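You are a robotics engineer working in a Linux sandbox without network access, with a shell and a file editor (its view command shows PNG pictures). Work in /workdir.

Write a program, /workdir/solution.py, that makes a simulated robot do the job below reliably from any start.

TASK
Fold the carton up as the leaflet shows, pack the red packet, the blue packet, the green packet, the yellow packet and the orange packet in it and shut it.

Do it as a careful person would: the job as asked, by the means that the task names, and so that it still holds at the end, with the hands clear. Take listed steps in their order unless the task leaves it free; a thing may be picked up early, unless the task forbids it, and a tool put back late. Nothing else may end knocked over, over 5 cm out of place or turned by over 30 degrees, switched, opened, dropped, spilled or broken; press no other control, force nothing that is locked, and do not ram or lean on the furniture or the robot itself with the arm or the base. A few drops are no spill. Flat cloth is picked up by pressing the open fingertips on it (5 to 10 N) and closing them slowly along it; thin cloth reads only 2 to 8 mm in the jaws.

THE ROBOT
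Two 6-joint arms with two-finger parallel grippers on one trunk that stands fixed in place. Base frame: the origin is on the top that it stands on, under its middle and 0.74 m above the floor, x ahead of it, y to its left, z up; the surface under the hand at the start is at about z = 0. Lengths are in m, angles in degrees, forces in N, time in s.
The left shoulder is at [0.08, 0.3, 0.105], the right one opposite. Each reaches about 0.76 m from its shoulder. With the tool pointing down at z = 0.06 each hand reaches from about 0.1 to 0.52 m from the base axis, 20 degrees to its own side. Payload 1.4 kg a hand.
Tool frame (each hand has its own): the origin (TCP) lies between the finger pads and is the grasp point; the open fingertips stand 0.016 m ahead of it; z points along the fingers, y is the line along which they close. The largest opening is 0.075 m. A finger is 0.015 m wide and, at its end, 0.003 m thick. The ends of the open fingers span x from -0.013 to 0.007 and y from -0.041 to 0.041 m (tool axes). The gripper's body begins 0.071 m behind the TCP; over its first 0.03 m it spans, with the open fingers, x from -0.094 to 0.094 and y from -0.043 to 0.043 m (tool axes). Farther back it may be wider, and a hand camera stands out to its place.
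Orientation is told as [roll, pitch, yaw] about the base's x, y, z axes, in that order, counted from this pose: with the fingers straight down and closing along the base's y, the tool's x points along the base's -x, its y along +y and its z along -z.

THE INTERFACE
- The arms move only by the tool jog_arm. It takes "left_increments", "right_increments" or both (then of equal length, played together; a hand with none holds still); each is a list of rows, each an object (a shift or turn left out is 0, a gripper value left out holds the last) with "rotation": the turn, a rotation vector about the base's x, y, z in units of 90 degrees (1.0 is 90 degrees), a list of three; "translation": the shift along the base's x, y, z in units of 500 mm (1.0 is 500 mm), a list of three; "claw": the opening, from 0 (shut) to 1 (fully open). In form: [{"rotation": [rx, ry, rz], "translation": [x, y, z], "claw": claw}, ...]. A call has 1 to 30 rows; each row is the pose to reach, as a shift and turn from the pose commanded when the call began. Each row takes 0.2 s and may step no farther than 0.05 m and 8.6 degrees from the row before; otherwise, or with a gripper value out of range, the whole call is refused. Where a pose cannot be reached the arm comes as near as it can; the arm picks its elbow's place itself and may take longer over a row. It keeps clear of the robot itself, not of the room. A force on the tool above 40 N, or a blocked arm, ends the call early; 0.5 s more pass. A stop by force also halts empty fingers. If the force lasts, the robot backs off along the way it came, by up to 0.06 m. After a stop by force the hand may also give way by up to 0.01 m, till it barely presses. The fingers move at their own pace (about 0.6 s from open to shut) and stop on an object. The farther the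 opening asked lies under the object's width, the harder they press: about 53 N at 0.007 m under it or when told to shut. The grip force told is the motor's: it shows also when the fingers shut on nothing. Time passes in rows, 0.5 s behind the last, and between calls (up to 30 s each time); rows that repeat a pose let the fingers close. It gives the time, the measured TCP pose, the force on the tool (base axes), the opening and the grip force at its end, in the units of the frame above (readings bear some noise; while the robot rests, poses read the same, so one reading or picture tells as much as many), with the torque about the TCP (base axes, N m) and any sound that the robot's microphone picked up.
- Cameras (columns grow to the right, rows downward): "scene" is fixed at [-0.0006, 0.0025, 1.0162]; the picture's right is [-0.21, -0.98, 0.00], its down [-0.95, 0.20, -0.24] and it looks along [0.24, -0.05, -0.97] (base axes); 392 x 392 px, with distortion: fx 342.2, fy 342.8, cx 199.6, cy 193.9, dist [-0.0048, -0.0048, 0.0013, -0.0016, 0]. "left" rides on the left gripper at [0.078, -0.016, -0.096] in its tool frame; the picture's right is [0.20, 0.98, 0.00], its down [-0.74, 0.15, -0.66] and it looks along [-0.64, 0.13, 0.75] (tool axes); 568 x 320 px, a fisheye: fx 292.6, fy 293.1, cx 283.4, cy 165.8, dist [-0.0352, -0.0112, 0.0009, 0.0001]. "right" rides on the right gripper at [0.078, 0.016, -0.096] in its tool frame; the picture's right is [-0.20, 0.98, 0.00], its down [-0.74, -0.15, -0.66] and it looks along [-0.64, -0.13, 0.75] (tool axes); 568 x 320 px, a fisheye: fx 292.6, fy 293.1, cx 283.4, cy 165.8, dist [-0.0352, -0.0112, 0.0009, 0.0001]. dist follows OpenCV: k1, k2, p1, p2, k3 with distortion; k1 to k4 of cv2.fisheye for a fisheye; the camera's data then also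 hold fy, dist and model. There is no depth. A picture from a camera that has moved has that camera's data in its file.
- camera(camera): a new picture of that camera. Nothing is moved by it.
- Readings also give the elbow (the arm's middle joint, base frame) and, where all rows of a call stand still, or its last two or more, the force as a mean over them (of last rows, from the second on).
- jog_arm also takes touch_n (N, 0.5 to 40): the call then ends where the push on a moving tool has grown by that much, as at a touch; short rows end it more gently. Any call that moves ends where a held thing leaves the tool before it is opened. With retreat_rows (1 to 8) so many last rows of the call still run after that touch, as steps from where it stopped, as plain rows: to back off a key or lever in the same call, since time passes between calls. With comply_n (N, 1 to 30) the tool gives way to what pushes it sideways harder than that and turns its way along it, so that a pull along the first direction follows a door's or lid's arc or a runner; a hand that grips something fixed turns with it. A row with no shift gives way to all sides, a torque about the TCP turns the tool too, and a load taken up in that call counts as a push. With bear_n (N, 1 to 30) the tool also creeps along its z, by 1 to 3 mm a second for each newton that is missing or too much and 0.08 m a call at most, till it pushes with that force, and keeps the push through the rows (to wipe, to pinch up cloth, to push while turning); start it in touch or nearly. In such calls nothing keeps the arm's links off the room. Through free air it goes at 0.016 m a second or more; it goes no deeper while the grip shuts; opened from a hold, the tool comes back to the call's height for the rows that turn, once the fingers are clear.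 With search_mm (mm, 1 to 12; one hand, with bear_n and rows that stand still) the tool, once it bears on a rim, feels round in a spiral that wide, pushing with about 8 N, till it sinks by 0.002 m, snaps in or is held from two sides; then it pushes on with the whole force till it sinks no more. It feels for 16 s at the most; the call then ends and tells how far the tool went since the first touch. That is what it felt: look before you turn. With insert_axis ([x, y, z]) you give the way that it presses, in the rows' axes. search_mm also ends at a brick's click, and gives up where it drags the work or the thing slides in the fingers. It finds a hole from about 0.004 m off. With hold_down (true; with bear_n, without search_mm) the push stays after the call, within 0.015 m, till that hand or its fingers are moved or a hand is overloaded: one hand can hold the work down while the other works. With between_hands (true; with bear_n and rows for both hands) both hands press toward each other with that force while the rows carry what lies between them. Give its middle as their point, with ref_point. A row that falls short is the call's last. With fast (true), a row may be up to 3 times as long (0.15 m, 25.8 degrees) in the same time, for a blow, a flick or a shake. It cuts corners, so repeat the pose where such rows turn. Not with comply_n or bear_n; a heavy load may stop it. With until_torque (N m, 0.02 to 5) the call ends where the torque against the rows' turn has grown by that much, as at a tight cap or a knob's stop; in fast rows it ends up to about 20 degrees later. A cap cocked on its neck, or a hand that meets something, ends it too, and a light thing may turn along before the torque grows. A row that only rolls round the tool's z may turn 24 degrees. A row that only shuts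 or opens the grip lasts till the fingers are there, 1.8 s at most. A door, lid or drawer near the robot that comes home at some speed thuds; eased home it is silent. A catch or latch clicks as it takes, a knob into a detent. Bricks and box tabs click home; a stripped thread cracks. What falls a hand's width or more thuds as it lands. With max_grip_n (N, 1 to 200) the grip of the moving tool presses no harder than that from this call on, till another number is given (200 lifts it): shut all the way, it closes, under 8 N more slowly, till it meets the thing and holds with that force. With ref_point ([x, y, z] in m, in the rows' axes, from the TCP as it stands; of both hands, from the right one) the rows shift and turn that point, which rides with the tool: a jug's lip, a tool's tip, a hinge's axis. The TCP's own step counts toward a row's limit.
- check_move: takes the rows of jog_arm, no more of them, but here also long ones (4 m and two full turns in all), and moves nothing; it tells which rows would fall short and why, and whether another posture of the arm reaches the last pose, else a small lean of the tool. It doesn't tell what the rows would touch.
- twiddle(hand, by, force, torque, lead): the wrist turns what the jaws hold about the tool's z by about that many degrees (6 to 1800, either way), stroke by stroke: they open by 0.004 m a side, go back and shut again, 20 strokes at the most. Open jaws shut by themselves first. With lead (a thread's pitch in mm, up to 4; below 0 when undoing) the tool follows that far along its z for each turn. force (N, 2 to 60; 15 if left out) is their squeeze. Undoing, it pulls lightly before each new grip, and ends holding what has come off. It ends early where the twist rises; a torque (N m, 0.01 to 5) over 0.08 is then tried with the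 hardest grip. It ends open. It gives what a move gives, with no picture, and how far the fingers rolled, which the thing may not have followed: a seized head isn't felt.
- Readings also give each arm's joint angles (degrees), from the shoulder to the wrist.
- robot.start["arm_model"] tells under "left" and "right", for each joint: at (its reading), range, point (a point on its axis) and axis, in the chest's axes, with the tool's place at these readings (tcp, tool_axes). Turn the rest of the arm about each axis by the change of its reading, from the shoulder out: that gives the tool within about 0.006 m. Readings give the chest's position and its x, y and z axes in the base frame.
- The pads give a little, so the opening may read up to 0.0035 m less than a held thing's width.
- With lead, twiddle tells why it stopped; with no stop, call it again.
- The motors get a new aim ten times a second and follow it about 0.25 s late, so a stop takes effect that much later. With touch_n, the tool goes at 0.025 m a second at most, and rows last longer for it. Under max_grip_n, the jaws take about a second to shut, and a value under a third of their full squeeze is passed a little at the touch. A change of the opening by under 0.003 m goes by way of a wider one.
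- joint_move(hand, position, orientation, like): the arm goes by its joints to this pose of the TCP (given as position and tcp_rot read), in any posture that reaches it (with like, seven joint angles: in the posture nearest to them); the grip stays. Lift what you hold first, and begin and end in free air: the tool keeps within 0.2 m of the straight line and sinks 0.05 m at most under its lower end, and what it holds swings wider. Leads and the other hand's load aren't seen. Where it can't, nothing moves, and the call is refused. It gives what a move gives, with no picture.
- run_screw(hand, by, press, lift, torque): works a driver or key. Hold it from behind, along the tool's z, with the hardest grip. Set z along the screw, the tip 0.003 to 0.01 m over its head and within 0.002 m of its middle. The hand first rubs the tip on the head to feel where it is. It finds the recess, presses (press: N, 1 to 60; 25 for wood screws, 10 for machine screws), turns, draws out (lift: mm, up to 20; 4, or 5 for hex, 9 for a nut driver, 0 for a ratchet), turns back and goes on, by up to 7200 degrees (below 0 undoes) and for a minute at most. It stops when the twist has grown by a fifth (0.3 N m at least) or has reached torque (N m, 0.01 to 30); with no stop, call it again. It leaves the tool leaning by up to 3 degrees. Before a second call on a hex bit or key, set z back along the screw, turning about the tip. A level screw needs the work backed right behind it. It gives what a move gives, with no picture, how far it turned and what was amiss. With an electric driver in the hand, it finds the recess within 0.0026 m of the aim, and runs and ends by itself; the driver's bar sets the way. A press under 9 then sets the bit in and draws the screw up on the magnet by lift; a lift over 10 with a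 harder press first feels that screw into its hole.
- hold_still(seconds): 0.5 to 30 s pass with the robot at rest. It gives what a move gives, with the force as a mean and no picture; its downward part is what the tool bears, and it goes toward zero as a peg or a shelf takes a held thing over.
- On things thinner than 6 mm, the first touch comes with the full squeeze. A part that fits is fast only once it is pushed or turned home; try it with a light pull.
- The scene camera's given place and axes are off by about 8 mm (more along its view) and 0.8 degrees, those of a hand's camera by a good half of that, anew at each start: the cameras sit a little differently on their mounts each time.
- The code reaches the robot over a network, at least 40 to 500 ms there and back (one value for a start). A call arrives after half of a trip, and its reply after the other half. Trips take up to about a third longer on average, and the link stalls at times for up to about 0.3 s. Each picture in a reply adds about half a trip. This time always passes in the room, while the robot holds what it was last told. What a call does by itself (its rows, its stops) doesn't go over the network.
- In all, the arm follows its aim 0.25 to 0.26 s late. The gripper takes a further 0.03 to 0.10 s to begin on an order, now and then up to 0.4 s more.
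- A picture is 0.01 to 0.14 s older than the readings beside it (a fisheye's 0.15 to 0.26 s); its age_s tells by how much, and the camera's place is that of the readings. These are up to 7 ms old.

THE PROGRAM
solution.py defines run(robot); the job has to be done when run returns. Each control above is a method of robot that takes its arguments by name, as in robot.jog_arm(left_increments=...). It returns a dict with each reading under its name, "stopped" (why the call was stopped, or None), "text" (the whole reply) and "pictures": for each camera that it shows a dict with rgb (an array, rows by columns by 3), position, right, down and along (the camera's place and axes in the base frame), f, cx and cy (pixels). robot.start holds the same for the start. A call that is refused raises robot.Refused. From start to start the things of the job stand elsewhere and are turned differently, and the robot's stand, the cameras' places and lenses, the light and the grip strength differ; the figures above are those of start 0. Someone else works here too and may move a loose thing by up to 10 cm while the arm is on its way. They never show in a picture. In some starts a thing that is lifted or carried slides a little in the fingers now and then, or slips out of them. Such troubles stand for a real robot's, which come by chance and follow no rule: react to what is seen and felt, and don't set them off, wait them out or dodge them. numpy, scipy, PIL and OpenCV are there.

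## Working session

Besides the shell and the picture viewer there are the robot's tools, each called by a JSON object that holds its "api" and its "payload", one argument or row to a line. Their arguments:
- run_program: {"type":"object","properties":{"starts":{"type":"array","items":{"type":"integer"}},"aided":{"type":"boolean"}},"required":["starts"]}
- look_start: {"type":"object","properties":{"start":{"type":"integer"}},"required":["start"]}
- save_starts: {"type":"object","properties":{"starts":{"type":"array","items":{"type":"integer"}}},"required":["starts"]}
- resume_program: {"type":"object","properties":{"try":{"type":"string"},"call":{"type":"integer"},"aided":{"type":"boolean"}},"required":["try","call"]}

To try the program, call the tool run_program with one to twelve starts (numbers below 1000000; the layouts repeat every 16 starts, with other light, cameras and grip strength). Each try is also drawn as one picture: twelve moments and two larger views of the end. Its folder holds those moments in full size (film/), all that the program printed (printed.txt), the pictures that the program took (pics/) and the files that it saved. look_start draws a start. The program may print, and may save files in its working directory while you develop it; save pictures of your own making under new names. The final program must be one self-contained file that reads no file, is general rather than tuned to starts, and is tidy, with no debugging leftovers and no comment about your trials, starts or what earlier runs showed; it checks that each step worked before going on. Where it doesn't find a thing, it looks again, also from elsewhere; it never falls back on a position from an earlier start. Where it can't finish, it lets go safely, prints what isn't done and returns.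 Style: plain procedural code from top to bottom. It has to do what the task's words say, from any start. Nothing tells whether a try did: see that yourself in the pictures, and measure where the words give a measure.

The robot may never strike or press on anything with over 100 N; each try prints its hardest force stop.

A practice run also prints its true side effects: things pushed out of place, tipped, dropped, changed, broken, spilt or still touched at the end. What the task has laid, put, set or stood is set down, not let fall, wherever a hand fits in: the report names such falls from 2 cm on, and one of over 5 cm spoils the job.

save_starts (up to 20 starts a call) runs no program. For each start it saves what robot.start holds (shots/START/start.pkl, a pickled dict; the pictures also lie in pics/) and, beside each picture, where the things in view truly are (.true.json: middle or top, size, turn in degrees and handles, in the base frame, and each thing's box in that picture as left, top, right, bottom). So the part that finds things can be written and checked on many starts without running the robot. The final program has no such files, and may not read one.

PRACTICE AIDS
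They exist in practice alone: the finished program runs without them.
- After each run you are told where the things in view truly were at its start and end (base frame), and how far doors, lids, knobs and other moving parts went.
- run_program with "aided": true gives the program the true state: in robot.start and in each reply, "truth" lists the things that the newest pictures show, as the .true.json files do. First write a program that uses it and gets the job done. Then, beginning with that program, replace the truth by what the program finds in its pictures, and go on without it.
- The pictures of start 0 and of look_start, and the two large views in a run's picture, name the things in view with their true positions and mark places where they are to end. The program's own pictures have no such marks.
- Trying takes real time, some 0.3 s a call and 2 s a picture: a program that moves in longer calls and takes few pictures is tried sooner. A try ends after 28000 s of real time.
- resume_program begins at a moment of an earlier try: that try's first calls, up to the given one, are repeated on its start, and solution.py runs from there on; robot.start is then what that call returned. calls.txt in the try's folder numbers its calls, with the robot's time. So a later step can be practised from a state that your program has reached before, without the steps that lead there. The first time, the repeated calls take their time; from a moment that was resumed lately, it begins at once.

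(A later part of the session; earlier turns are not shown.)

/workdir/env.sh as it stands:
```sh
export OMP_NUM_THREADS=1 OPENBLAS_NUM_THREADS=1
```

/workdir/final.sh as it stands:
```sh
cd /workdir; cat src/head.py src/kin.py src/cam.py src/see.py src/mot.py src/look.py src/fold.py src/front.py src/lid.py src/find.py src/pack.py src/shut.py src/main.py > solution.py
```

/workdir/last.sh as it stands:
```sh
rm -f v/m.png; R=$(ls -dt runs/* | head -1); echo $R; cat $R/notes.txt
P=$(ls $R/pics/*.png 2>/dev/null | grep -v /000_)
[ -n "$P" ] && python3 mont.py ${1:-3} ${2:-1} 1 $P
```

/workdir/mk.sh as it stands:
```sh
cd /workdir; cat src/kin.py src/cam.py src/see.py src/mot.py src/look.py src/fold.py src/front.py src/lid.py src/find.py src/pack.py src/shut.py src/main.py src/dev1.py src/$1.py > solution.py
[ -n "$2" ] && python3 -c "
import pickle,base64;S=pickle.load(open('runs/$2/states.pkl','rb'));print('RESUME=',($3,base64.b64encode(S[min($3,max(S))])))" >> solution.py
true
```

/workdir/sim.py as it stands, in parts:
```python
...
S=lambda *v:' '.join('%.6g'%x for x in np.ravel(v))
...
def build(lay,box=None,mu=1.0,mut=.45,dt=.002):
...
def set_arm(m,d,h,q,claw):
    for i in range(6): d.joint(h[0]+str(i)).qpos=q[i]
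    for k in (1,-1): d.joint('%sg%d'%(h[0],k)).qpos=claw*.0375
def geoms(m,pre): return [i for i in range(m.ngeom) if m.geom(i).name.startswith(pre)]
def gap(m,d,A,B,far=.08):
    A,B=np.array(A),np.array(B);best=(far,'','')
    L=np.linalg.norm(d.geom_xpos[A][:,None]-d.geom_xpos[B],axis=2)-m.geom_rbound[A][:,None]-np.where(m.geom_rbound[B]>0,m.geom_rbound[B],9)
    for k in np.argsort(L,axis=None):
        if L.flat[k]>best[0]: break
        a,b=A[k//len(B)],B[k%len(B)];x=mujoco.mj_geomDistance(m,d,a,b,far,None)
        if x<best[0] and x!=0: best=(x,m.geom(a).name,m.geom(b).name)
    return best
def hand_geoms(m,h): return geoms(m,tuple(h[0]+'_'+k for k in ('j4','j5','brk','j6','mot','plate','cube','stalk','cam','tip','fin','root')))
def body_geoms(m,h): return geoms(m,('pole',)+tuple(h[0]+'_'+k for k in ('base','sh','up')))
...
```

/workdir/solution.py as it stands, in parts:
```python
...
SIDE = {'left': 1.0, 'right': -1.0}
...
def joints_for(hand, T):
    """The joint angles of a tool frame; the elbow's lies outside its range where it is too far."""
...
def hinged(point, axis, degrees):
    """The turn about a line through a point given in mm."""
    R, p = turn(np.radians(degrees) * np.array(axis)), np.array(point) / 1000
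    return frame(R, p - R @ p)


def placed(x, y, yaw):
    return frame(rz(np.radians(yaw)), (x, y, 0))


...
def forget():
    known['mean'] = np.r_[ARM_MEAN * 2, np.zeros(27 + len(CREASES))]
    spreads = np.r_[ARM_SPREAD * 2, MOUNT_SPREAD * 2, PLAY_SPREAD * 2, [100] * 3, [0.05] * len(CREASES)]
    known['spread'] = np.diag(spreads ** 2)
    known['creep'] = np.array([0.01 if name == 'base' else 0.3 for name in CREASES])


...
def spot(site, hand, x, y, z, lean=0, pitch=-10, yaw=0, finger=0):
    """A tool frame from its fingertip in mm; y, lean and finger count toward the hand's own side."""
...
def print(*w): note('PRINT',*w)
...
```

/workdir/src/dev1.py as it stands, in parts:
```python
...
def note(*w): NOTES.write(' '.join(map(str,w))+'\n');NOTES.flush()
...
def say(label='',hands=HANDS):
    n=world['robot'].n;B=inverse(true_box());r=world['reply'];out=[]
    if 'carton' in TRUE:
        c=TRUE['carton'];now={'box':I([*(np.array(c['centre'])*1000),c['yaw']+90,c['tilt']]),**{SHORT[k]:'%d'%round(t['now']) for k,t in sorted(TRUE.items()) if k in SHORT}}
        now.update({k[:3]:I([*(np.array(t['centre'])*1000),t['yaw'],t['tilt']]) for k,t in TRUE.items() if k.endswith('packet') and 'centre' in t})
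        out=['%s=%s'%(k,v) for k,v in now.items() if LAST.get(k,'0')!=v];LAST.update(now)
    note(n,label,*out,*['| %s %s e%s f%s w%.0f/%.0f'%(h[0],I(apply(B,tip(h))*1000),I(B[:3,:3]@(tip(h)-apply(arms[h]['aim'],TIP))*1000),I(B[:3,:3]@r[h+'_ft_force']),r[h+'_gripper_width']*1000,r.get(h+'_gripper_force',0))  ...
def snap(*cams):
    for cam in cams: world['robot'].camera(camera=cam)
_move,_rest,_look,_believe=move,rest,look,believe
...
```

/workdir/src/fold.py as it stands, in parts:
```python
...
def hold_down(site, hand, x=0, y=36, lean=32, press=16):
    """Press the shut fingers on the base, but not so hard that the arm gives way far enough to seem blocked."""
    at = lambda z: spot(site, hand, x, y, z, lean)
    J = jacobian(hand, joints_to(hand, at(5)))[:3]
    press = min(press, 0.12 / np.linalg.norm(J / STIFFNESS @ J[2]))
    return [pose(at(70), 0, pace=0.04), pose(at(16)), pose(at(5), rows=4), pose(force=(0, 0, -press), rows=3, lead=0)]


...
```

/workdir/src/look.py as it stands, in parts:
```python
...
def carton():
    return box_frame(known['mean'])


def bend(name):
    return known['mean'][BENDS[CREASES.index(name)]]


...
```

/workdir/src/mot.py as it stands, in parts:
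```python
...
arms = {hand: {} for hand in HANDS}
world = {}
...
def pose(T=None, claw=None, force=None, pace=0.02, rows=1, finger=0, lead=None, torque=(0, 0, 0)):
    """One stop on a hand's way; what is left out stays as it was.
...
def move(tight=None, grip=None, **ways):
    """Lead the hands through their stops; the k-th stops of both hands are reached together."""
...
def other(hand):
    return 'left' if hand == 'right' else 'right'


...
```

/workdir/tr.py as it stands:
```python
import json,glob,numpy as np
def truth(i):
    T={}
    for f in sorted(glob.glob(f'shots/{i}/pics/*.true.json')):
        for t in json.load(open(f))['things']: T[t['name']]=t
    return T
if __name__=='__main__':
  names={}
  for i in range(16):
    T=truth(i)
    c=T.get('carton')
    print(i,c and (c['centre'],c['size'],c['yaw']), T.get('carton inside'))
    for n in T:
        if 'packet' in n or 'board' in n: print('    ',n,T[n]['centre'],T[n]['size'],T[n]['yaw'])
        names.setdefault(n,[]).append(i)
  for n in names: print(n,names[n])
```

```bash
cd /workdir && sh final.sh; cut -c1-190 runs/086_start2007/notes.txt; echo; cut -c1-260 runs/086_start2009/notes.txt | grep -v lift_side | head -110
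```

```text
15 slide_blank box=187,-62,2,16,0 red=311,195,19,-168,0 blu=358,261,18,-168,0 gre=288,303,19,-168,0 yel=370,-449,18,-115,0 ora=281,-452,18,-115,0 | l 160,80,69 e3,3,-1 f0,0,-2 w0/44 | r 117,
18 LOOK l 0.75 183,-62,16 err -4,0,0 15s
20 slide_blank box=183,-51,2,11,0 P=1 | l 153,80,68 e2,1,-2 f0,0,-2 w0/45 | r 123,-71,70 e1,0,0 f0,-1,-2 w0/45
23 LOOK l 0.76 179,-50,11 err -4,1,0 1s
25 slide_blank box=182,-41,2,7,0 | l 146,79,71 e1,1,1 f0,1,-3 w0/45 | r 126,-73,70 e0,0,0 f0,-1,-3 w0/44
28 LOOK l 0.75 178,-40,7 err -4,1,0 1s
30 slide_blank box=183,-36,2,5,0 | l 141,78,71 e0,0,1 f0,1,-3 w0/44 | r 127,-73,70 e0,0,0 f-1,-1,-3 w0/44
33 LOOK l 0.75 179,-34,4 err -4,2,-1 1s
35 slide_blank | l 140,77,74 e0,-2,4 f-1,0,-3 w0/44 | r 129,-75,72 e2,-2,2 f0,0,-2 w0/44
38 LOOK l 0.75 179,-33,4 err -4,3,-1 1s
40 slide_blank | l 140,78,73 e-1,-1,3 f0,0,-2 w0/44 | r 130,-75,71 e3,-3,1 f0,-1,-2 w0/44
43 LOOK l 0.74 179,-33,4 err -4,3,-1 1s
TROUBLE placing the blank did not work

15 slide_blank box=172,60,2,-11,0 RW=1 red=124,522,19,98,0 blu=187,471,18,98,0 gre=232,538,19,98,0 yel=329,-289,18,129,0 ora=365,-207,18,129,0 | l 134,72,70 e1,2,0 f0,1,-3 w0/42 | r 163,-79,69 e1,0,-1 f1,1,-3 w0/42
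18 LOOK l 0.71 169,58,-11 err -3,-2,0 1s
20 slide_blank box=183,36,2,-1,0 | l 132,70,70 e1,1,0 f0,-1,-2 w0/42 | r 135,-83,69 e1,0,-1 f1,-1,-4 w0/42
23 LOOK l 0.72 180,34,-1 err -3,-2,0 1s
25 LOOK l 0.87 180,34,-1 err -3,-2,0 0s
27 LOOK l 0.73 179,34,-1 err -4,-2,0 0s
29 LOOK l 0.73 180,34,-2 err -3,-2,-1 0s
31 LOOK l 0.73 180,34,-2 err -3,-2,-1 0s
33 LOOK r 0.73 180,34,-1 err -3,-2,0 0s
35 LOOK r 0.76 180,34,-1 err -3,-2,0 0s
37 LOOK r 0.82 180,34,-1 err -3,-2,0 0s
39 LOOK r 0.73 179,34,-1 err -4,-2,0 0s
   cmd right 55,-7,65,13,6,62 off 0,3,4,11,-5,-3 -27,-68,-56 92 mm 18.6 deg
   cmd right 56,-6,64,9,7,63 off 0,3,3,7,-4,-2 -21,-48,-48 71 mm 14.1 deg
45 rest
   cmd right 55,-7,65,13,6,62 off 0,3,4,11,-5,-3 -27,-67,-56 91 mm 18.5 deg
   cmd right 55,-7,65,13,6,62 off 0,3,4,11,-5,-3 -27,-67,-56 91 mm 18.5 deg
   cmd right 55,-6,65,11,6,62 off 0,3,4,9,-5,-2 -25,-61,-53 85 mm 17.1 deg
54 rest LS=62
   cmd right 55,-7,65,13,6,62 off 0,3,4,11,-5,-3 -27,-66,-55 90 mm 18.3 deg
56 fold_side | l -7,106,28 e-1,1,0 f1,1,1 w75/0
57 fold_side LS=98 | l -3,63,63 e3,-2,1 f-2,5,-4 w75/2
58 fold_side LB=-17 LF=-17 LS=143 | l -4,37,47 e1,2,2 f1,9,15 w75/0
59 rest box=184,34,2,-2,0 LB=-30 LF=-30 LS=147
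60 fold_side box=184,35,2,-2,0 LB=-13 LF=-13 LS=85 | l -6,58,88 e0,0,0 f1,-2,-3 w75/0 | r -1,-40,71 e3,3,6 f0,0,-2 w0/42
63 LOOK l 0.72 180,32,-1 err -4,-3,1 LS=86(+1) LF=-15(-1) LB=-14(+0) 5s
   cmd left -40,-21,72,20,-13,-49 off 0,2,4,9,7,3 -29,51,-46 74 mm 15.6 deg
   cmd left -41,-20,72,17,-15,-50 off 0,2,3,6,5,2 -26,39,-41 62 mm 12.4 deg
73 rest
   cmd left -40,-21,72,20,-13,-49 off 0,2,4,8,7,3 -28,50,-45 73 mm 15.3 deg
   cmd left -40,-21,72,20,-13,-49 off 0,2,4,8,7,3 -28,50,-45 73 mm 15.3 deg
   cmd left -41,-20,72,19,-14,-50 off 0,3,4,8,6,2 -30,47,-46 72 mm 14.8 deg
81 rest
   cmd left -40,-21,72,20,-13,-49 off 0,2,3,8,7,3 -29,49,-45 73 mm 15.4 deg
83 fold_side | r -4,-110,27 e-2,0,-1 f-2,-3,-2 w75/0
84 fold_side RS=97 | r 0,-66,63 e3,3,1 f-1,-7,-2 w75/2
85 fold_side box=184,36,1,-2,0 RB=-19 RF=-19 RS=144 | r -1,-42,47 e3,-2,2 f3,-10,15 w75/0
86 rest box=184,36,2,-2,0 RB=-35 RF=-35 RS=148
87 fold_side RB=-16 RF=-16 RS=86 | l 1,38,69 e6,-1,4 f0,0,-2 w0/37 | r -3,-63,88 e0,-1,0 f-1,1,-2 w75/0
90 LOOK r 0.71 182,34,-2 err -2,-2,0 RS=87(+2) RF=-17(-1) RB=-16(+0) 5s
   cmd right 57,-4,56,21,2,62 off 0,3,3,8,-4,-2 -21,-54,-43 72 mm 14.6 deg
91 fold_ear | l 95,103,24 e-2,0,0 f-1,1,3 w45/0 | r -3,-48,4 e-1,-4,-1 f1,3,13 w0/38
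   ! 92 jog_arm stopped in row 9 (right hand): the force on the tool passed its limit at 40 N (the readings are from after the stop)
   CMD left -44,-5,38,60,-20,113 read -43,-5,39,33,4,-12 -53,14,-1
94 fold_ear box=175,39,2,-6,0 LB=22 LS=90 RF=-15 RS=85 | l 93,79,25 e0,0,0 f0,-1,0 w5/0
PRINT folding the left back ear: stopped in row 9 (right hand): the force on the tool passed its limit at 40 N (the readings are from after the stop); the commanded pose is now the measured one
95 let_go box=174,39,2,-6,0 LB=13 LS=85 | l 96,78,89 e2,-1,4 f0,1,-2 w20/0
96 let_go ora=365,-208,18,129,0 | r 10,-41,88 e0,2,3 f1,-1,-2 w15/0
99 LOOK l 0.72 171,35,-5 err -3,-4,1 LS=81(-5) LB=13(+0) 3s
   cmd right 62,-6,59,22,-1,69 off 0,3,3,8,-3,-2 -19,-59,-45 76 mm 15.2 deg
100 fold_ear box=175,39,2,-6,0 | l 93,90,24 e-1,2,-1 f-1,-1,2 w45/0 | r -5,-50,4 e-2,-4,-1 f-1,2,12 w0/42
102 fold_ear LB=151 LS=84 | l 30,81,25 e5,1,0 f-3,2,-2 w4/1
103 rest
104 fold_ear LB=88 LS=81 | l 54,62,71 e1,0,0 f1,-1,-3 w19/0 | r -4,-45,67 e0,1,2 f1,0,-2 w0/43
107 LOOK l 0.72 172,37,-6 err -3,-2,0 LB=86(-2) 3s
   cmd right 62,-6,58,21,-1,70 off 0,3,3,9,-4,-2 -19,-59,-45 76 mm 15.4 deg
108 fold_ear box=175,40,2,-6,0 | l -104,101,24 e-1,0,0 f-2,0,2 w45/0 | r -4,-50,4 e-2,-4,-1 f0,0,12 w0/42
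   ! 109 jog_arm left hand out of reach, row 19 (row 19: the arm would meet the robot's body
   ! 112 jog_arm left hand out of reach, row 2 (row 2: the arm would meet the robot's body
   ! 115 jog_arm left hand out of reach, row 2 (row 2: the arm would meet the robot's body
   ! 118 jog_arm left hand out of reach, row 1 (row 1: the arm would meet the robot's body
   CMD left -64,-29,56,42,9,-37 read -70,-26,53,39,-8,10 30,27,-6
   CMD right 62,-7,58,19,0,70 read 62,-9,55,12,3,71 -16,-47,-39
   CMD left -64,-29,56,42,9,-37 read -70,-26,53,39,-8,10 30,27,-6
   CMD right 62,-7,58,19,0,70 read 62,-9,55,12,3,71 -16,-47,-39
   CMD left -64,-29,56,42,9,-37 read -70,-26,53,39,-8,10 30,27,-6
   CMD right 62,-7,58,19,0,70 read 62,-9,55,12,3,71 -16,-47,-39
   CMD left -64,-29,56,42,9,-37 read -70,-26,53,39,-8,10 30,27,-6
120 fold_ear LF=96 LS=85 | l -60,57,27 e0,0,0 f-1,1,1 w5/1
PRINT folding the left front ear: a pose was out of reach
121 let_go LF=56 LS=81 | l -58,54,88 e2,-3,3 f-1,-1,-2 w19/0
122 let_go box=175,39,2,-6,0 | r -5,-42,88 e-1,2,3 f0,-1,-2 w15/0
125 LOOK l 0.72 174,38,-5 err -1,-1,1 LF=56(+0) 3s
   cmd right 61,-6,58,21,-1,69 off 0,3,3,8,-3,-2 -20,-59,-45 76 mm 15.3 deg
126 fold_ear | l -87,67,26 e-1,1,0 f1,1,2 w45/0 | r -3,-47,4 e-2,-4,-1 f0,-1,13 w0/42
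   ! 127 jog_arm stopped in row 7 (left hand): the held thing left the tool
   ! 130 jog_arm left hand out of reach, row 6 (row 6: the arm would meet the robot's body
   ! 133 jog_arm left hand out of reach, row 2 (row 2: the arm would meet the robot's body
   ! 136 jog_arm left hand out of reach, row 1 (row 1: the arm would meet the robot's body
   CMD left -63,-29,56,42,9,-36 read -70,-26,53,40,-11,19 35,25,-4
   CMD right 61,-6,57,19,0,70 read 62,-9,54,12,3,71 -15,-46,-38
   CMD left -63,-29,56,42,9,-36 read -70,-26,53,40,-11,19 35,25,-4
   CMD right 61,-6,57,19,0,70 read 62,-9,54,12,3,71 -15,-46,-38
   CMD left -63,-29,56,42,9,-36 read -70,-26,53,40,-11,19 35,25,-4
   CMD right 61,-6,57,19,0,70 read 62,-9,54,12,3,71 -15,-46,-38
   CMD left -63,-29,56,42,9,-36 read -70,-26,53,40,-11,19 35,25,-4
138 fold_ear box=175,40,2,-6,0 LF=89 | l -65,59,26 e0,0,0 f0,1,-1 w4/1
PRINT folding the left front ear: a pose was out of reach
139 let_go box=176,40,2,-6,0 LF=56 LS=80 | l -64,56,87 e2,-3,2 f0,0,-2 w19/0
140 let_go box=176,39,2,-6,0 | r -3,-42,88 e0,2,3 f0,0,-2 w15/0
143 LOOK l 0.71 174,37,-5 err -2,-2,1 LF=56(+0) 2s
   cmd right 61,-6,58,21,-1,69 off 0,3,3,9,-3,-2 -20,-58,-45 76 mm 15.4 deg
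144 fold_ear | l -88,67,26 e-2,2,0 f1,1,3 w45/0 | r -3,-48,4 e-2,-4,-1 f-1,1,13 w0/43
   ! 145 jog_arm stopped in row 8 (left hand): the held thing left the tool
   ! 148 jog_arm left hand out of reach, row 7 (row 7: the arm would meet the robot's body
   ! 151 jog_arm left hand out of reach, row 1 (row 1: the arm would meet the robot's body
   ! 154 jog_arm left hand out of reach, row 1 (row 1: the arm would meet the robot's body
   CMD left -63,-29,56,42,9,-37 read -69,-25,53,39,-9,12 30,25,-4
   CMD right 61,-7,57,19,0,69 read 61,-9,55,12,3,71 -15,-45,-38
   CMD left -63,-29,56,42,9,-37 read -69,-25,53,39,-9,12 30,25,-4
   CMD right 61,-7,57,19,0,69 read 61,-9,55,12,3,71 -15,-45,-38
   CMD left -63,-29,56,42,9,-37 read -69,-25,53,39,-9,12 30,25,-4
   CMD right 61,-7,57,19,0,69 read 61,-9,55,12,3,71 -15,-45,-38
   CMD left -63,-29,56,42,9,-37 read -69,-25,53,39,-9,12 30,25,-4
156 fold_ear LF=97 | l -61,59,26 e0,0,0 f1,0,0 w4/1
PRINT folding the left front ear: a pose was out of reach
157 let_go LF=56 LS=78 | l -58,56,88 e2,-3,3 f0,0,-1 w19/0
158 let_go box=176,38,2,-6,0 | r -1,-41,88 e1,3,3 f0,1,-2 w15/0
161 LOOK l 0.71 175,37,-5 err -1,-1,1 LF=57(+1) 2s
   cmd right 61,-6,58,21,-1,69 off 0,3,3,9,-3,-2 -20,-58,-45 76 mm 15.4 deg
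```

```bash
cd /workdir && grep -H "passed its limit" runs/0[5-9]*/printed.txt runs/0[5-9]*/notes.txt | cut -c1-170; grep -H "robot's body" runs/0[6-9]*/notes.txt | cut -d: -f1 | uniq -c; cat sim.py | head -120; ls runs/086_start2009/film; sed -n 88,96p runs/086_start2009/calls.txt
```

```text
runs/073_start223/printed.txt:folding the left back ear: stopped in row 9 (right hand): the force on the tool passed its limit at 40 N (the readings are from after the st
runs/082_start505/printed.txt:folding the right back ear: stopped in row 24 (left hand): the force on the tool passed its limit at 40 N (the readings are from after the s
runs/085_start2009/printed.txt:folding the left back ear: stopped in row 9 (right hand): the force on the tool passed its limit at 40 N (the readings are from after the s
runs/055_start7/notes.txt:   ! 83 jog_arm stopped in row 4 (left hand): the force on the tool passed its limit at 40 N (the readings are from after the stop)
runs/055_start7/notes.txt:PRINT raising the right side wall: stopped in row 4 (left hand): the force on the tool passed its limit at 40 N (the readings are from after the
runs/055_start9/notes.txt:   ! 70 jog_arm stopped in row 4 (left hand): the force on the tool passed its limit at 40 N (the readings are from after the stop)
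runs/055_start9/notes.txt:PRINT raising the right side wall: stopped in row 4 (left hand): the force on the tool passed its limit at 40 N (the readings are from after the
runs/061_start10/notes.txt:   ! 98 jog_arm stopped in row 12 (right hand): the force on the tool passed its limit at 40 N (the readings are from after the stop)
runs/061_start10/notes.txt:PRINT folding the left back ear: stopped in row 12 (right hand): the force on the tool passed its limit at 40 N (the readings are from after th
runs/063_start44/notes.txt:   ! 45 jog_arm stopped in row 2 (right hand): the force on the tool passed its limit at 40 N (the readings are from after the stop)
runs/063_start44/notes.txt:PRINT While letting go: stopped in row 2 (right hand): the force on the tool passed its limit at 40 N (the readings are from after the stop); t
runs/063_start44/notes.txt:   ! 60 jog_arm stopped in row 3 (right hand): the force on the tool passed its limit at 41 N (the readings are from after the stop)
runs/063_start44/notes.txt:PRINT While letting go: stopped in row 3 (right hand): the force on the tool passed its limit at 41 N (the readings are from after the stop); t
runs/063_start44/notes.txt:   ! 80 jog_arm stopped in row 25 (right hand): the force on the tool passed its limit at 51 N (the readings are from after the stop)
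runs/063_start44/notes.txt:PRINT raising the left side wall: stopped in row 25 (right hand): the force on the tool passed its limit at 51 N (the readings are from after t
runs/072_start106/notes.txt:   ! 36 jog_arm stopped in row 12 (right hand): the force on the tool passed its limit at 40 N (the readings are from after the stop)
runs/072_start106/notes.txt:PRINT raising the left side wall: stopped in row 12 (right hand): the force on the tool passed its limit at 40 N (the readings are from after 
runs/086_start2009/notes.txt:   ! 92 jog_arm stopped in row 9 (right hand): the force on the tool passed its limit at 40 N (the readings are from after the stop)
runs/086_start2009/notes.txt:PRINT folding the left back ear: stopped in row 9 (right hand): the force on the tool passed its limit at 40 N (the readings are from after t
      4 runs/061_start10/notes.txt
      4 runs/061_start2/notes.txt
      4 runs/064_start34/notes.txt
      2 runs/079_start318/notes.txt
     13 runs/086_start2009/notes.txt
"""Local stand-in for the robot (development only)."""
import mujoco, numpy as np, cv2, pickle, copy
exec(open('/workdir/src/kin.py').read())
from tr import truth as layout
S=lambda *v:' '.join('%.6g'%x for x in np.ravel(v))
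def quat(R): return S(Rotation.from_matrix(R).as_quat()[[3,0,1,2]])
HINGES=['LS','RS','LF','RF','LB','RB','F','T','I','B','L','P','LW','RW']
LONG=dict(zip(HINGES,['left side','right side','left front ear','right front ear','left back ear','right back ear','front wall','wall top','inner wall','back wall','lid','lid flap','left lid wing','right lid wing']))
LEN=dict(LS=126,RS=126,LF=41,RF=41,LB=41,RB=41,F=193,T=190,I=186,B=193,L=184,P=175,LW=112,RW=112)
def panels():
    P={'base':(None,(0,0),None,[(-66.5,-96.5),(66.5,-96.5),(66.5,96.5),(-66.5,96.5)])}
    R=lambda a,b,w,v=None:[(a,-w),(a,w),(b,v or w),(b,-(v or w))]
    for n,s in (('L',1),('R',-1)):
        m=lambda pts:[(x,s*y) for x,y in pts]
        P[n+'S']=('base',(0,s*96.5),(s,0,0),m([(-63.2,96.5),(63.2,96.5),(63.2,141.6),(-63.2,141.6)]))
        P[n+'F']=(n+'S',(-63.2,s*120),(0,1,0),m([(-63.2,99.9),(-121.7,99.9),(-121.7,129.6),(-101.3,139.7),(-63.2,139.7)]))
        P[n+'B']=(n+'S',(63.2,s*120),(0,-1,0),m([(63.2,99.9),(116.3,99.9),(116.3,129.6),(96.7,139.7),(63.2,139.7)]))
    P['F']=('base',(-66.5,0),(0,1,0),R(-66.5,-111.5,96.5));P['T']=('F',(-111.5,0),(0,1,0),R(-111.5,-118.3,93.1));P['I']=('T',(-118.3,0),(0,1,0),R(-118.3,-161.4,93.1,90.5))
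    P['B']=('base',(66.6,0),(0,-1,0),R(66.6,111.6,96.5));P['L']=('B',(111.6,0),(0,-1,0),R(111.6,234.6,91.9));P['P']=('L',(234.6,0),(0,-1,0),R(234.6,272.6,87.8,75.4))
    for n,s in (('L',1),('R',-1)): P[n+'W']=('L',(173,s*91.9),(s,0,0),[(x,s*y) for x,y in [(117,91.9),(120.4,101),(131.1,113),(146.9,123),(159.6,129.1),(214.7,129.1),(228.9,91.9)]])
    return P
PAN=panels()
def build(lay,box=None,mu=1.0,mut=.45,dt=.002):
    A=[]
    def mesh(pts):
        A.append('<mesh name="m%d" vertex="%s"/>'%(len(A),S(np.array(pts)/1000)));return 'type="mesh" mesh="m%d"'%(len(A)-1)
    def arm(h):
        s=SIDE[h];ct='contype="%d" conaffinity="%d"'%((2,13) if s>0 else (4,11));n=h[0]
        cnt=[0]
        def g(name,t,c='.25 .25 .28 1',e=''):
            cnt[0]+=1;return '<geom name="%s_%s%d" %s %s rgba="%s" %s/>'%(n,name,cnt[0],t,ct if name!='base' else 'contype="0" conaffinity="0"',c,e)
        cyl=lambda name,a,b,r,t='cylinder',c='.25 .25 .28 1':g(name,'type="%s" fromto="%s" size="%g"'%(t,S(np.r_[a,b]/1000),r/1000),c)
        bx=lambda name,a,b,c='.25 .25 .28 1',e='':g(name,'type="box" pos="%s" size="%s"'%(S((np.array(a)+b)/2000),S(abs(np.array(b)-a)/2000)),c,e)
        fl=[.63,1.9,1.5,.195,.175,.15]
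        J=lambda i,ax:'<joint name="%s%d" axis="%s" frictionloss="%g" armature="%g" solreffriction=".004 1" solimpfriction=".995 .999 .001"/>'%(n,i,ax,fl[i],.032 if i<3 else .004)
        I=lambda m,p:'<inertial pos="%s" mass="%g" diaginertia="%s"/>'%(S(p),m,S([m*.001]*3))
        fing=''
        for k in (1,-1):
            sec=[(16,-4,2.7,2.7),(-10,-24.6,7.4,4),(-33,-50,17,8),(-45,-72,22,18)]
            ring=lambda z,x,t,u:[(8,0,z),(8,k*t,z),(x,0,z),(x,k*u,z)]
            fing+='<body name="%sf%d" gravcomp="1">%s<joint name="%sg%d" type="slide" axis="0 %d 0" range="-.002 .0375" armature="2" damping="100"/>'%(n,k,I(.07,(-.02,k*.01,-.04)),n,k,k)
            for i in range(3): fing+=g('tip' if i==0 else 'fin',mesh(ring(*sec[i])+ring(*sec[i+1])),'.3 .35 .5 1' if s>0 else '.3 .5 .35 1','friction="%g" priority="1"'%mu)
            fing+=bx('root',(-94,0,-56),(8,k*22,-45))+bx('root',(-45,0,-72),(8,k*22,-56))+'</body>'
        return f'''<body pos=".06 {s*.3} 0">{g('base',mesh([(x*37,y*w,z) for x in (-1,1) for y in (-1,1) for w,z in ((100,0),(100,20),(37,68))]))}{cyl('base',(0,0,0),(0,0,68),37)}</body>
        <body pos=".06 {s*.3} .105" gravcomp="1">{J(0,'0 0 1')}{I(.3,(0,0,0))}{cyl('sh',(20,-42,0),(20,42,0),33)}
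        <body pos=".02 0 0" gravcomp="1">{J(1,'0 1 0')}{I(1.3,(0,0,.13))}{cyl('up',(0,0,20),(0,0,250),29,'capsule','.8 .8 .85 1')}{cyl('elb',(0,-42,264),(0,42,264),33)}
        <body pos="0 0 .264" gravcomp="1">{J(2,'0 1 0')}{I(.9,(.12,0,.055))}{cyl('fore',(40,0,60),(230,0,60),28,'capsule','.8 .8 .85 1')}{cyl('j4',(245,-35,60),(245,35,60),30)}
        <body pos=".245 0 .06" gravcomp="1">{J(3,'0 1 0')}{I(.46,(.06,0,.05))}{cyl('j5',(74,0,36),(74,0,93),29)}{bx('brk',(20,-20,20),(55,20,90))}
        <body pos=".074 0 0" gravcomp="1">{J(4,'0 0 1')}{I(.35,(0,0,0))}{cyl('j6',(-29,0,0),(40,0,0),29)}
        <body gravcomp="1">{J(5,'1 0 0')}{I(.4,(.06,0,0))}<body name="{h}" pos="{S(FLANGE@WRIST_TO_TCP)}" quat="{quat(FLANGE)}" gravcomp="1">{I(.2,(-.04,0,-.09))}
        {cyl('mot',(-44,0,-126),(-44,0,-85),29)}{bx('plate',(-94,-43,-85),(8,43,-71))}{bx('cube',(-94,-10,-107),(-73,10,-85))}
        {cyl('stalk',(-20,-s*4,-108),(80,-s*17,-106),4)}{g('cam','type="sphere" size=".013" pos=".087 %g -.107"'%(-s*.018))}{fing}</body></body></body></body></body></body></body>'''
    def panel(name,o):
        par,piv,ax,pts=PAN[name];p=np.r_[piv,1.5]
        x='<joint name="%s" axis="%s" armature="2e-5" damping=".002" range="-100 161"/>'%(name,S(ax)) if par else '<freejoint name="box"/>'
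        col={'S':'.85 .65 .35 1','F':'.9 .75 .4 1','B':'.8 .55 .3 1','W':'.9 .6 .45 1','I':'.75 .7 .35 1','P':'.9 .6 .45 1'}.get(name[-1],'.8 .62 .4 1')
        x+='<geom name="%s" %s density="200" contype="8" conaffinity="15" friction="%g" rgba="%s"/>'%(name,mesh([(a-p[0],b-p[1],z) for a,b in pts for z in (-1.5,1.5)]),mut,col)
        x+=''.join(panel(k,p) for k in PAN if PAN[k][0]==name)
        return '<body name="%s" pos="%s">%s</body>'%(name,S((p-o)/1000),x)
    T=layout(lay);W=''
    for k,t in T.items():
        if 'size' not in t or 'centre' not in t: continue
        a='pos="%s" euler="0 0 %g"'%(S(t['centre'][:2]+[np.mean(t['foot_top_z'])]),t['yaw']);sz='type="box" size="%s"'%S(np.array(t['size'])/2)
        if 'board' in k: W+='<geom name="%s" %s %s rgba=".6 .45 .25 1"/>'%(k,a,sz)
        if 'leaflet' in k: W+='<geom name="leaflet" %s %s rgba="1 1 1 1"/>'%(a,mesh([(x,y,z) for x in (-210,210) for y,z in ((-96,-132),(96,-132),(40,132))]))
        if 'packet' in k: W+='<body name="%s" %s><freejoint/><geom name="%s" %s mass=".03" rgba="%s 1"/></body>'%(k,a,k,sz,dict(r='1 0 0',b='0 0 1',g='0 .7 0',y='1 1 0',o='1 .5 0')[k[0]])
    xml=f'''<mujoco><option timestep="{dt}" integrator="implicitfast" cone="elliptic" impratio="30"/>
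    <default><geom solref=".004 1" solimp=".97 .995 .001" friction="{mut}" contype="1" conaffinity="15"/></default>
    <worldbody><geom name="table" type="plane" size="2 2 .1" friction=".45" rgba=".55 .5 .5 1"/><geom name="pole" group="1" type="cylinder" fromto="-.003 0 .08 -.15 0 .72" size=".015" contype="6" conaffinity="0"/><geom name="pole1" type="cylinder" fromto="0 0 .004 0 0 .04" size=".048" contype="6" conaffinity="0"/><geom name="pole2" type="cylinder" fromto="0 0 .04 0 0 .085" size=".033" contype="6" conaffinity="0"/>
    {arm('left')}{arm('right')}{panel('base',np.zeros(3))}{W}</worldbody><asset>{''.join(A)}</asset>
    <equality><joint joint1="lg1" joint2="lg-1" solref=".004 1"/><joint joint1="rg1" joint2="rg-1" solref=".004 1"/><joint name="lockF" joint1="F" polycoef="1.565 0 0 0 0" active="false"/><joint name="lockT" joint1="T" polycoef="1.4 0 0 0 0" active="false"/><joint name="lockI" joint1="I" polycoef="1.73 0 0 0 0" active="false"/></equality>
    <actuator>{''.join(''.join('<position joint="%s%d" kp="%d" kv="%g"/>'%(n,i,80 if i<3 else 10,5 if i<3 else .8) for i in range(6))+'<position joint="%sg1" kp="30000" forcerange="-106 106"/>'%n for n in 'lr')}</actuator></mujoco>'''
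    m=mujoco.MjModel.from_xml_string(xml);d=mujoco.MjData(m)
    if box is None: c=T['carton'];box=c['centre'][:2]+[c['yaw']+90]
    a=np.radians(box[2])/2;d.joint('box').qpos=[box[0],box[1],.0015,np.cos(a),0,0,np.sin(a)]
    return m,d
def render(m,d,az=200,el=35,at=(.22,0,.04),dist=.7,fov=35,size=(420,320),C=None,dirs=None):
    W,H=size
    if C is None:
        a,e=np.radians([az,el]);u=np.array([np.cos(a)*np.cos(e),np.sin(a)*np.cos(e),np.sin(e)]);r=np.cross(-u,[0,0,1]);r/=np.linalg.norm(r)
        C=frame(np.array([r,np.cross(-u,r),-u]).T,np.array(at)+u*dist)
    if dirs is None:
        f=H/2/np.tan(np.radians(fov/2));X,Y=np.meshgrid((np.arange(W)-W/2)/f,(np.arange(H)-H/2)/f);dirs=np.stack([X,Y,X*0+1],-1)
    H,W=dirs.shape[:2];D=dirs.reshape(-1,3)@C[:3,:3].T;D/=np.linalg.norm(D,axis=1)[:,None]
    gid=np.zeros(len(D),np.int32);z=np.zeros(len(D));N=np.zeros(len(D)*3)
    mujoco.mj_multiRay(m,d,C[:3,3].copy(),D.ravel(),np.array([1,0,0,0,0,0],np.uint8),1,-1,gid,z,N,len(D),10)
    N=N.reshape(-1,3);sh=.45+.35*abs((N*D).sum(1))+.3*np.clip(N@[-.3,.4,.85],0,1)
    im=(m.geom_rgba[gid,:3]*sh[:,None]);im[gid<0]=1;im=im.reshape(H,W,3);G=gid.reshape(H,W)
    im[1:][G[1:]!=G[:-1]]*=.55;im[:,1:][G[:,1:]!=G[:,:-1]]*=.55
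    return np.ascontiguousarray((np.clip(im,0,1)*255).astype(np.uint8)[...,::-1])
def set_arm(m,d,h,q,claw):
    for i in range(6): d.joint(h[0]+str(i)).qpos=q[i]
    for k in (1,-1): d.joint('%sg%d'%(h[0],k)).qpos=claw*.0375
def geoms(m,pre): return [i for i in range(m.ngeom) if m.geom(i).name.startswith(pre)]
def gap(m,d,A,B,far=.08):
    A,B=np.array(A),np.array(B);best=(far,'','')
    L=np.linalg.norm(d.geom_xpos[A][:,None]-d.geom_xpos[B],axis=2)-m.geom_rbound[A][:,None]-np.where(m.geom_rbound[B]>0,m.geom_rbound[B],9)
    for k in np.argsort(L,axis=None):
        if L.flat[k]>best[0]: break
        a,b=A[k//len(B)],B[k%len(B)];x=mujoco.mj_geomDistance(m,d,a,b,far,None)
        if x<best[0] and x!=0: best=(x,m.geom(a).name,m.geom(b).name)
    return best
def hand_geoms(m,h): return geoms(m,tuple(h[0]+'_'+k for k in ('j4','j5','brk','j6','mot','plate','cube','stalk','cam','tip','fin','root')))
def body_geoms(m,h): return geoms(m,('pole',)+tuple(h[0]+'_'+k for k in ('base','sh','up')))
class Refused(Exception): pass
def law(a,rest,top,dt,par):
    """Rest angles (degrees) after this step."""
    k=par['keep'];return rest+(np.clip(rest,np.minimum(a-14,k*(a-14)),np.maximum(a+14+.8*np.maximum(rest,0),k*(a+14)))-rest)*dt/.7
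class Robot:
    Refused=Refused;sound=''
    def __init__(s,lay=0,box=None,offset=None,fold={},seed=0,keep=.66,stiff=3.8,noise=0,**kw):
        s.m,s.d=m,d=build(lay,box,**kw);st=pickle.load(open(f'/workdir/shots/{lay}/start.pkl','rb'));s.rng=np.random.default_rng(seed)
        s.off={h:np.zeros(6) if offset is None else np.radians(offset[h]) for h in HANDS}
        for h in HANDS: s.off[h]=s.off[h]+np.radians(s.rng.normal(0,noise,6)*[.5,.3,.3,1,1,1])
        s.qa={h:[m.joint(h[0]+str(i)).qposadr[0] for i in range(6)] for h in HANDS};s.act={'left':slice(0,6),'right':slice(7,13)}
        s.da={h:[m.joint(h[0]+str(i)).dofadr[0] for i in range(6)] for h in HANDS};s.fr={h:s.rng.uniform(.8,1.2,6) if noise else 1 for h in HANDS}
        s.cmd={h:tool_read(st,h) for h in HANDS};s.claw={h:1. for h in HANDS};s.aim={h:joints_for(h,s.cmd[h]) for h in HANDS};s.grip={h:53. for h in HANDS}
        for h in HANDS: set_arm(m,d,h,s.aim[h]+s.off[h],1);d.ctrl[s.act[h]]=s.aim[h]+s.off[h];d.ctrl[s.act[h].stop]=.0375
        s.ha=[m.joint(n).qposadr[0] for n in HINGES];s.hj=[m.joint(n).id for n in HINGES]
        m.jnt_stiffness[s.hj]=[LEN[n]*stiff/1000 for n in HINGES]
00_0s.png
01_26s.png
02_52s.png
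03_80s.png
04_99s.png
05_128s.png
06_151s.png
07_191s.png
08_234s.png
09_310s.png
10_367s.png
11_450s.png
88 241.2 s jog_arm
89 241.7 s camera
90 242.3 s camera
91 253.7 s jog_arm
92 256.4 s jog_arm
93 258.1 s joint_move
94 259.2 s joint_move
95 261.9 s jog_arm
96 264.9 s jog_arm
```

```bash
cd /workdir && . ./env.sh && nproc && cat > t80.py <<'E'
import sim, mujoco, numpy as np, itertools, sys
import solution as S
S.forget()
m,d=sim.build(9)
HG={h:sim.hand_geoms(m,h)+sim.geoms(m,(h[0]+'_fore',h[0]+'_elb')) for h in S.HANDS}
HH={h:sim.hand_geoms(m,h) for h in S.HANDS}
BG={h:sim.body_geoms(m,h) for h in S.HANDS}
def ear(box,hand,end,angle,z=24,askew=0,pitch=-20):
    s=S.SIDE[hand]
    site = box @ S.hinged((end * 63.2, s * 99, 24), (0, s * 0.05, 1), -end * s * angle)
    return S.spot(site, hand, end * 100, 99, z, 0, pitch, 180 * (end < 0) - end * askew)
def put(h,T,c): sim.set_arm(m,d,h,S.joints_for(h,T),c)
if __name__=='__main__':
  for end in (1,-1):
    for b in [(184,36,-2),(175,39,-6),(178,27,0),(178,15,0),(178,0,0),(178,-15,0),(178,-27,0),(178,-38,5),(178,-38,-5)]:
        box=S.placed(b[0]/1000,b[1]/1000,b[2]);out=[];body=[]
        put('right',S.spot(box,'right',0,42,4,30),0)
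        for a in range(0,156,5):
            put('left',ear(box,'left',end,a),.06);mujoco.mj_kinematics(m,d)
            g=sim.gap(m,d,HG['left'],HG['right']);out.append((round(g[0]*1000),a,*g[1:]))
            g=sim.gap(m,d,HH['left'],BG['left']);body.append((round(g[0]*1000),a,*g[1:]))
        print(end,b,min(out),min(body), [o[0] for o in out[::3]])
E
python3 t80.py
```

```text
1
1 (184, 36, -2) (49, 75, 'l_root9', 'r_plate22') (80, 0, '', '') [80, 80, 80, 66, 55, 49, 51, 51, 55, 66, 80]
1 (175, 39, -6) (49, 75, 'l_root9', 'r_plate22') (80, 0, '', '') [80, 80, 80, 66, 55, 49, 51, 51, 55, 66, 80]
1 (178, 27, 0) (49, 75, 'l_root9', 'r_plate22') (80, 0, '', '') [80, 80, 80, 66, 55, 49, 51, 51, 55, 66, 80]
1 (178, 15, 0) (49, 75, 'l_root9', 'r_plate22') (80, 0, '', '') [80, 80, 80, 66, 55, 49, 51, 51, 55, 66, 79]
1 (178, 0, 0) (49, 75, 'l_root9', 'r_plate22') (80, 0, '', '') [80, 80, 80, 66, 55, 49, 51, 51, 55, 66, 77]
1 (178, -15, 0) (49, 75, 'l_root9', 'r_plate22') (80, 0, '', '') [80, 80, 80, 66, 55, 49, 51, 51, 55, 66, 75]
1 (178, -27, 0) (49, 75, 'l_root9', 'r_plate22') (80, 0, '', '') [80, 80, 80, 66, 55, 49, 51, 51, 55, 66, 74]
1 (178, -38, 5) (49, 75, 'l_root9', 'r_plate22') (80, 0, '', '') [80, 80, 76, 66, 55, 49, 51, 51, 55, 66, 75]
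1 (178, -38, -5) (49, 75, 'l_root9', 'r_plate22') (80, 0, '', '') [80, 80, 80, 66, 55, 49, 51, 51, 55, 66, 78]
-1 (184, 36, -2) (51, 90, 'l_root4', 'r_plate22') (18, 105, 'l_cam25', 'l_sh13') [80, 80, 80, 75, 67, 61, 51, 55, 54, 66, 79]
-1 (175, 39, -6) (51, 90, 'l_root4', 'r_plate22') (11, 110, 'l_cam25', 'l_sh13') [80, 77, 72, 67, 63, 61, 51, 55, 54, 66, 74]
-1 (178, 27, 0) (51, 90, 'l_root4', 'r_plate22') (26, 95, 'l_cam25', 'l_sh13') [80, 80, 80, 76, 67, 61, 51, 55, 54, 66, 80]
-1 (178, 15, 0) (51, 90, 'l_root4', 'r_plate22') (37, 95, 'l_cam25', 'l_sh13') [80, 80, 80, 76, 67, 61, 51, 55, 54, 66, 80]
-1 (178, 0, 0) (51, 90, 'l_root4', 'r_plate22') (33, 25, 'l_root4', 'pole2') [80, 80, 80, 76, 67, 61, 51, 55, 54, 66, 80]
-1 (178, -15, 0) (51, 90, 'l_root4', 'r_plate22') (29, 20, 'l_root4', 'pole') [80, 80, 80, 76, 67, 61, 51, 55, 54, 66, 80]
-1 (178, -27, 0) (51, 90, 'l_root4', 'r_plate22') (22, 15, 'l_root4', 'pole') [80, 80, 80, 76, 67, 61, 51, 55, 54, 66, 80]
-1 (178, -38, 5) (51, 90, 'l_root4', 'r_plate22') (7, 5, 'l_root4', 'pole') [80, 80, 80, 76, 67, 61, 51, 55, 54, 66, 80]
-1 (178, -38, -5) (51, 90, 'l_root4', 'r_plate22') (28, 15, 'l_root4', 'pole') [80, 80, 80, 76, 67, 61, 51, 55, 54, 66, 80]
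```

```bash
cd /workdir && . ./env.sh && cat > src/e35.py <<'E'
def main():
    hand,name='left','left back ear'
    box, s, end, start = carton(), SIDE[hand], 1 if 'back' in name else -1, max(bend(name), 0.6 * bend(name))
    def at(angle, z=24, askew=0):
        site = box @ hinged((end * 63.2, s * 99, 24), (0, s * 0.05, 1), -end * s * angle)
        return spot(site, hand, end * 100, 99, z, 0, -20, 180 * (end < 0) - end * askew)
    askew = max(0, 20 - start)
    move(**{other(hand): hold_down(box, other(hand), 0, 42, 30, 14),
            hand: [pose(at(start, 70, askew), 0.6, pace=0.04), pose(), pose(), pose(at(start, askew=askew))]})
    snap('left','right','scene')
    _move(**{hand: pose(at(start + askew), 0.06, rows=4)});say('shut')
    for a in range(25,75,5):
        try: _move(**{hand: pose(at(a))})
        finally:
            say('a%d'%a);note(world['reply']['right_torque'],world['reply']['left_torque'],I(np.degrees(arms['right']['read'])))
        if a in(35,45,55): snap('left','right','scene')
E
sh mk.sh e35 086_start2009 90
```

```text
(no output)
```

{"api": "resume_program", "payload": {
  "try": "086_start2009",
  "call": 90,
  "aided": true
}}

```text
start 2009: the program ran to its end; ended at 278 s after 28 calls; force stops 0; side effects: spares box is still touched; spares box left back ear is still touched; picture: runs/087_start2009/film.png
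truly, at the start (base frame, m): carton middle [0.186, 0.096, 0.002], turned -120.0 degrees; red packet middle [0.124, 0.522, 0.019], turned 98.0 degrees; blue packet middle [0.187, 0.471, 0.018], turned 98.0 degrees; green packet middle [0.232, 0.538, 0.019], turned 98.0 degrees; yellow packet middle [0.326, -0.287, 0.018], turned 130.0 degrees; orange packet middle [0.361, -0.204, 0.018], turned 130.0 degrees; right order board middle [0.344, -0.246, 0.005], turned 40.0 degrees; carton left back ear middle [0.322, 0.156, 0.002], turned to 0.0 degrees (shut 90.0, open 0.0); carton leaflet middle [0.616, 0.262, 0.133], turned -82.0 degrees; carton left side middle [0.245, 0.2, 0.002], turned to 0.0 degrees (shut 90.0, open 0.0); carton left lid wing middle [0.393, 0.104, 0.002], turned to 0.0 degrees (shut 90.0, open 0.0); carton left front ear middle [0.165, 0.245, 0.002], turned to -0.0 degrees (shut 90.0, open 0.0); carton right lid wing middle [0.286, -0.085, 0.002], turned to 0.0 degrees (shut 90.0, open 0.0); carton lid flap middle [0.406, -0.028, 0.002], turned to 0.0 degrees (shut 90.0, open 0.0); carton back wall middle [0.264, 0.052, 0.002], turned to -0.0 degrees (shut 90.0, open 0.0); carton lid middle [0.337, 0.011, 0.002], turned to -0.0 degrees (shut 90.0, open 0.0)
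truly, at the end (base frame, m): carton middle [0.185, 0.04, 0.002], turned -92.0 degrees; red packet middle [0.124, 0.522, 0.019], turned 98.0 degrees; carton inside top [0.186, 0.039, 0.003], turned -92.0 degrees; blue packet middle [0.187, 0.471, 0.018], turned 98.0 degrees; green packet middle [0.232, 0.538, 0.019], turned 98.0 degrees; yellow packet middle [0.329, -0.289, 0.018], turned 129.0 degrees; orange packet middle [0.365, -0.207, 0.018], turned 129.0 degrees; carton left back ear middle [0.26, 0.111, 0.024], turned to 66.7 degrees (shut 90.0, open 0.0); carton right side middle [0.182, -0.059, 0.024], turned to 85.8 degrees (shut 90.0, open 0.0); carton back wall middle [0.274, 0.037, 0.002], turned to 0.0 degrees (shut 90.0, open 0.0); carton left side middle [0.188, 0.136, 0.024], turned to 89.4 degrees (shut 90.0, open 0.0); carton right front ear middle [0.091, -0.064, 0.023], turned to -15.6 degrees (shut 90.0, open 0.0); carton front wall middle [0.095, 0.042, 0.002], turned to 0.6 degrees (shut 90.0, open 0.0); carton right back ear middle [0.269, -0.068, 0.023], turned to -15.7 degrees (shut 90.0, open 0.0); carton left lid wing middle [0.364, 0.143, 0.002], turned to 0.3 degrees (shut 90.0, open 0.0); carton lid middle [0.358, 0.034, 0.002], turned to -0.0 degrees (shut 90.0, open 0.0)
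truly, parts that move: carton left back ear turns from 90 (shut) to 0 (open) degrees: 0 at the start, -29.7 to 66.7 on the way, 66.7 at the end; carton left side turns from 90 (shut) to 0 (open) degrees: 0 at the start, 0 to 147.2 on the way, 89.4 at the end; carton left lid wing turns from 90 (shut) to 0 (open) degrees: 0 at the start, 0 to 0.4 on the way, 0.3 at the end; carton left front ear turns from 90 (shut) to 0 (open) degrees: -0 at the start, -29.8 to -0 on the way, -13.2 at the end; carton right lid wing turns from 90 (shut) to 0 (open) degrees: 0 at the start, 0 to 0.7 on the way, 0.6 at the end; carton lid flap turns from 90 (shut) to 0 (open) degrees: 0 at the start, 0 to 0.5 on the way, 0.5 at the end; carton back wall turns from 90 (shut) to 0 (open) degrees: -0 at the start, -0.1 to 0.1 on the way, 0 at the end; carton lid turns from 90 (shut) to 0 (open) degrees: -0 at the start, -0.1 to -0 on the way, -0 at the end
```

```bash
cd /workdir && . ./env.sh && sh final.sh; sh last.sh 3 0.8
```

```text
runs/087_start2009
94 main box=184,36,2,-2,0 LB=-13 LS=78 RB=-16 RF=-16 RW=1 RS=86 red=124,522,19,98,0 blu=187,471,18,98,0 gre=232,538,19,98,0 yel=329,-289,18,129,0 ora=365,-207,18,129,0 | l 96,103,23 e-1,0,-1 f0,1,2 w45/0 | r -3,-48,4 e-1,-4,-1 f-1,2,13 w0/38
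98 shut box=184,38,2,-2,0 LB=15 LS=89 | l 96,84,24 e1,1,-1 f-2,4,0 w5/0 | r -3,-49,4 e-1,-3,-1 f0,3,12 w0/38
99 a25 LB=22 LS=90 | l 94,78,25 e-1,-2,0 f3,-2,1 w5/0 | r -3,-49,3 e-1,-3,-2 f0,1,13 w0/39
[0.01, 0.02, -0.02] [0.05, 0.04, 0.04] 57,-7,53,13,6,64
100 a30 box=185,39,2,-2,0 LB=30 | l 91,75,25 e-1,-1,0 f4,-1,-2 w3/43 | r -3,-50,4 e-1,-3,-1 f0,3,8 w0/38
[-0.04, 0.03, -0.01] [0.09, 0.19, -0.03] 57,-7,53,13,7,64
101 a35 LB=28 | l 91,75,25 e1,2,0 f4,-3,0 w5/0 | r -4,-50,3 e-1,-3,-2 f0,1,14 w0/38
[0.04, 0.04, -0.03] [0.06, 0.01, 0.07] 57,-7,53,13,7,64
105 a40 LB=34 | l 89,73,25 e1,2,0 f4,-2,1 w5/0 | r -4,-50,3 e-1,-3,-2 f0,2,13 w0/38
[0.02, 0.07, -0.01] [0.08, 0.03, 0.12] 57,-7,53,13,7,64
106 a45 LB=38 | l 88,70,25 e2,2,0 f4,-2,1 w5/1 | r -4,-50,3 e-1,-3,-2 f0,1,14 w0/39
[0.04, 0.04, 0.03] [0.08, 0.01, 0.05] 57,-7,53,13,7,64
110 a50 LB=44 | l 86,68,25 e2,1,-1 f4,-1,1 w5/0 | r -4,-50,3 e-1,-3,-2 f1,1,14 w0/39
[0.03, 0.04, -0.01] [0.03, -0.04, 0.07] 57,-7,53,13,7,64
111 a55 LB=53 | l 80,64,25 e-1,-1,0 f3,-2,0 w5/0 | r -4,-50,3 e-1,-3,-2 f0,1,12 w0/38
[0.04, 0.05, 0.0] [0.06, 0.06, 0.05] 57,-7,53,13,7,64
115 a60 LB=54 | l 80,64,25 e2,1,0 f3,-2,-1 w5/0 | r -4,-50,3 e-1,-3,-2 f1,1,13 w0/38
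[0.06, 0.07, -0.01] [-0.04, -0.12, 0.1] 57,-7,53,13,7,64
116 a65 box=185,40,2,-2,0 F=1 LB=61 | l 76,61,25 e1,0,-1 f3,-2,0 w4/0 | r -4,-51,3 e-1,-3,-2 f0,1,12 w0/38
[0.02, 0.06, 0.0] [-0.02, -0.06, 0.07] 57,-7,53,13,7,64
117 a70 LB=66 LS=89 | l 74,60,25 e1,1,0 f3,-2,0 w4/0 | r -4,-51,3 e-1,-3,-2 f0,1,12 w0/38
[0.06, 0.06, -0.02] [-0.01, -0.05, 0.08] 57,-7,53,13,7,64
```

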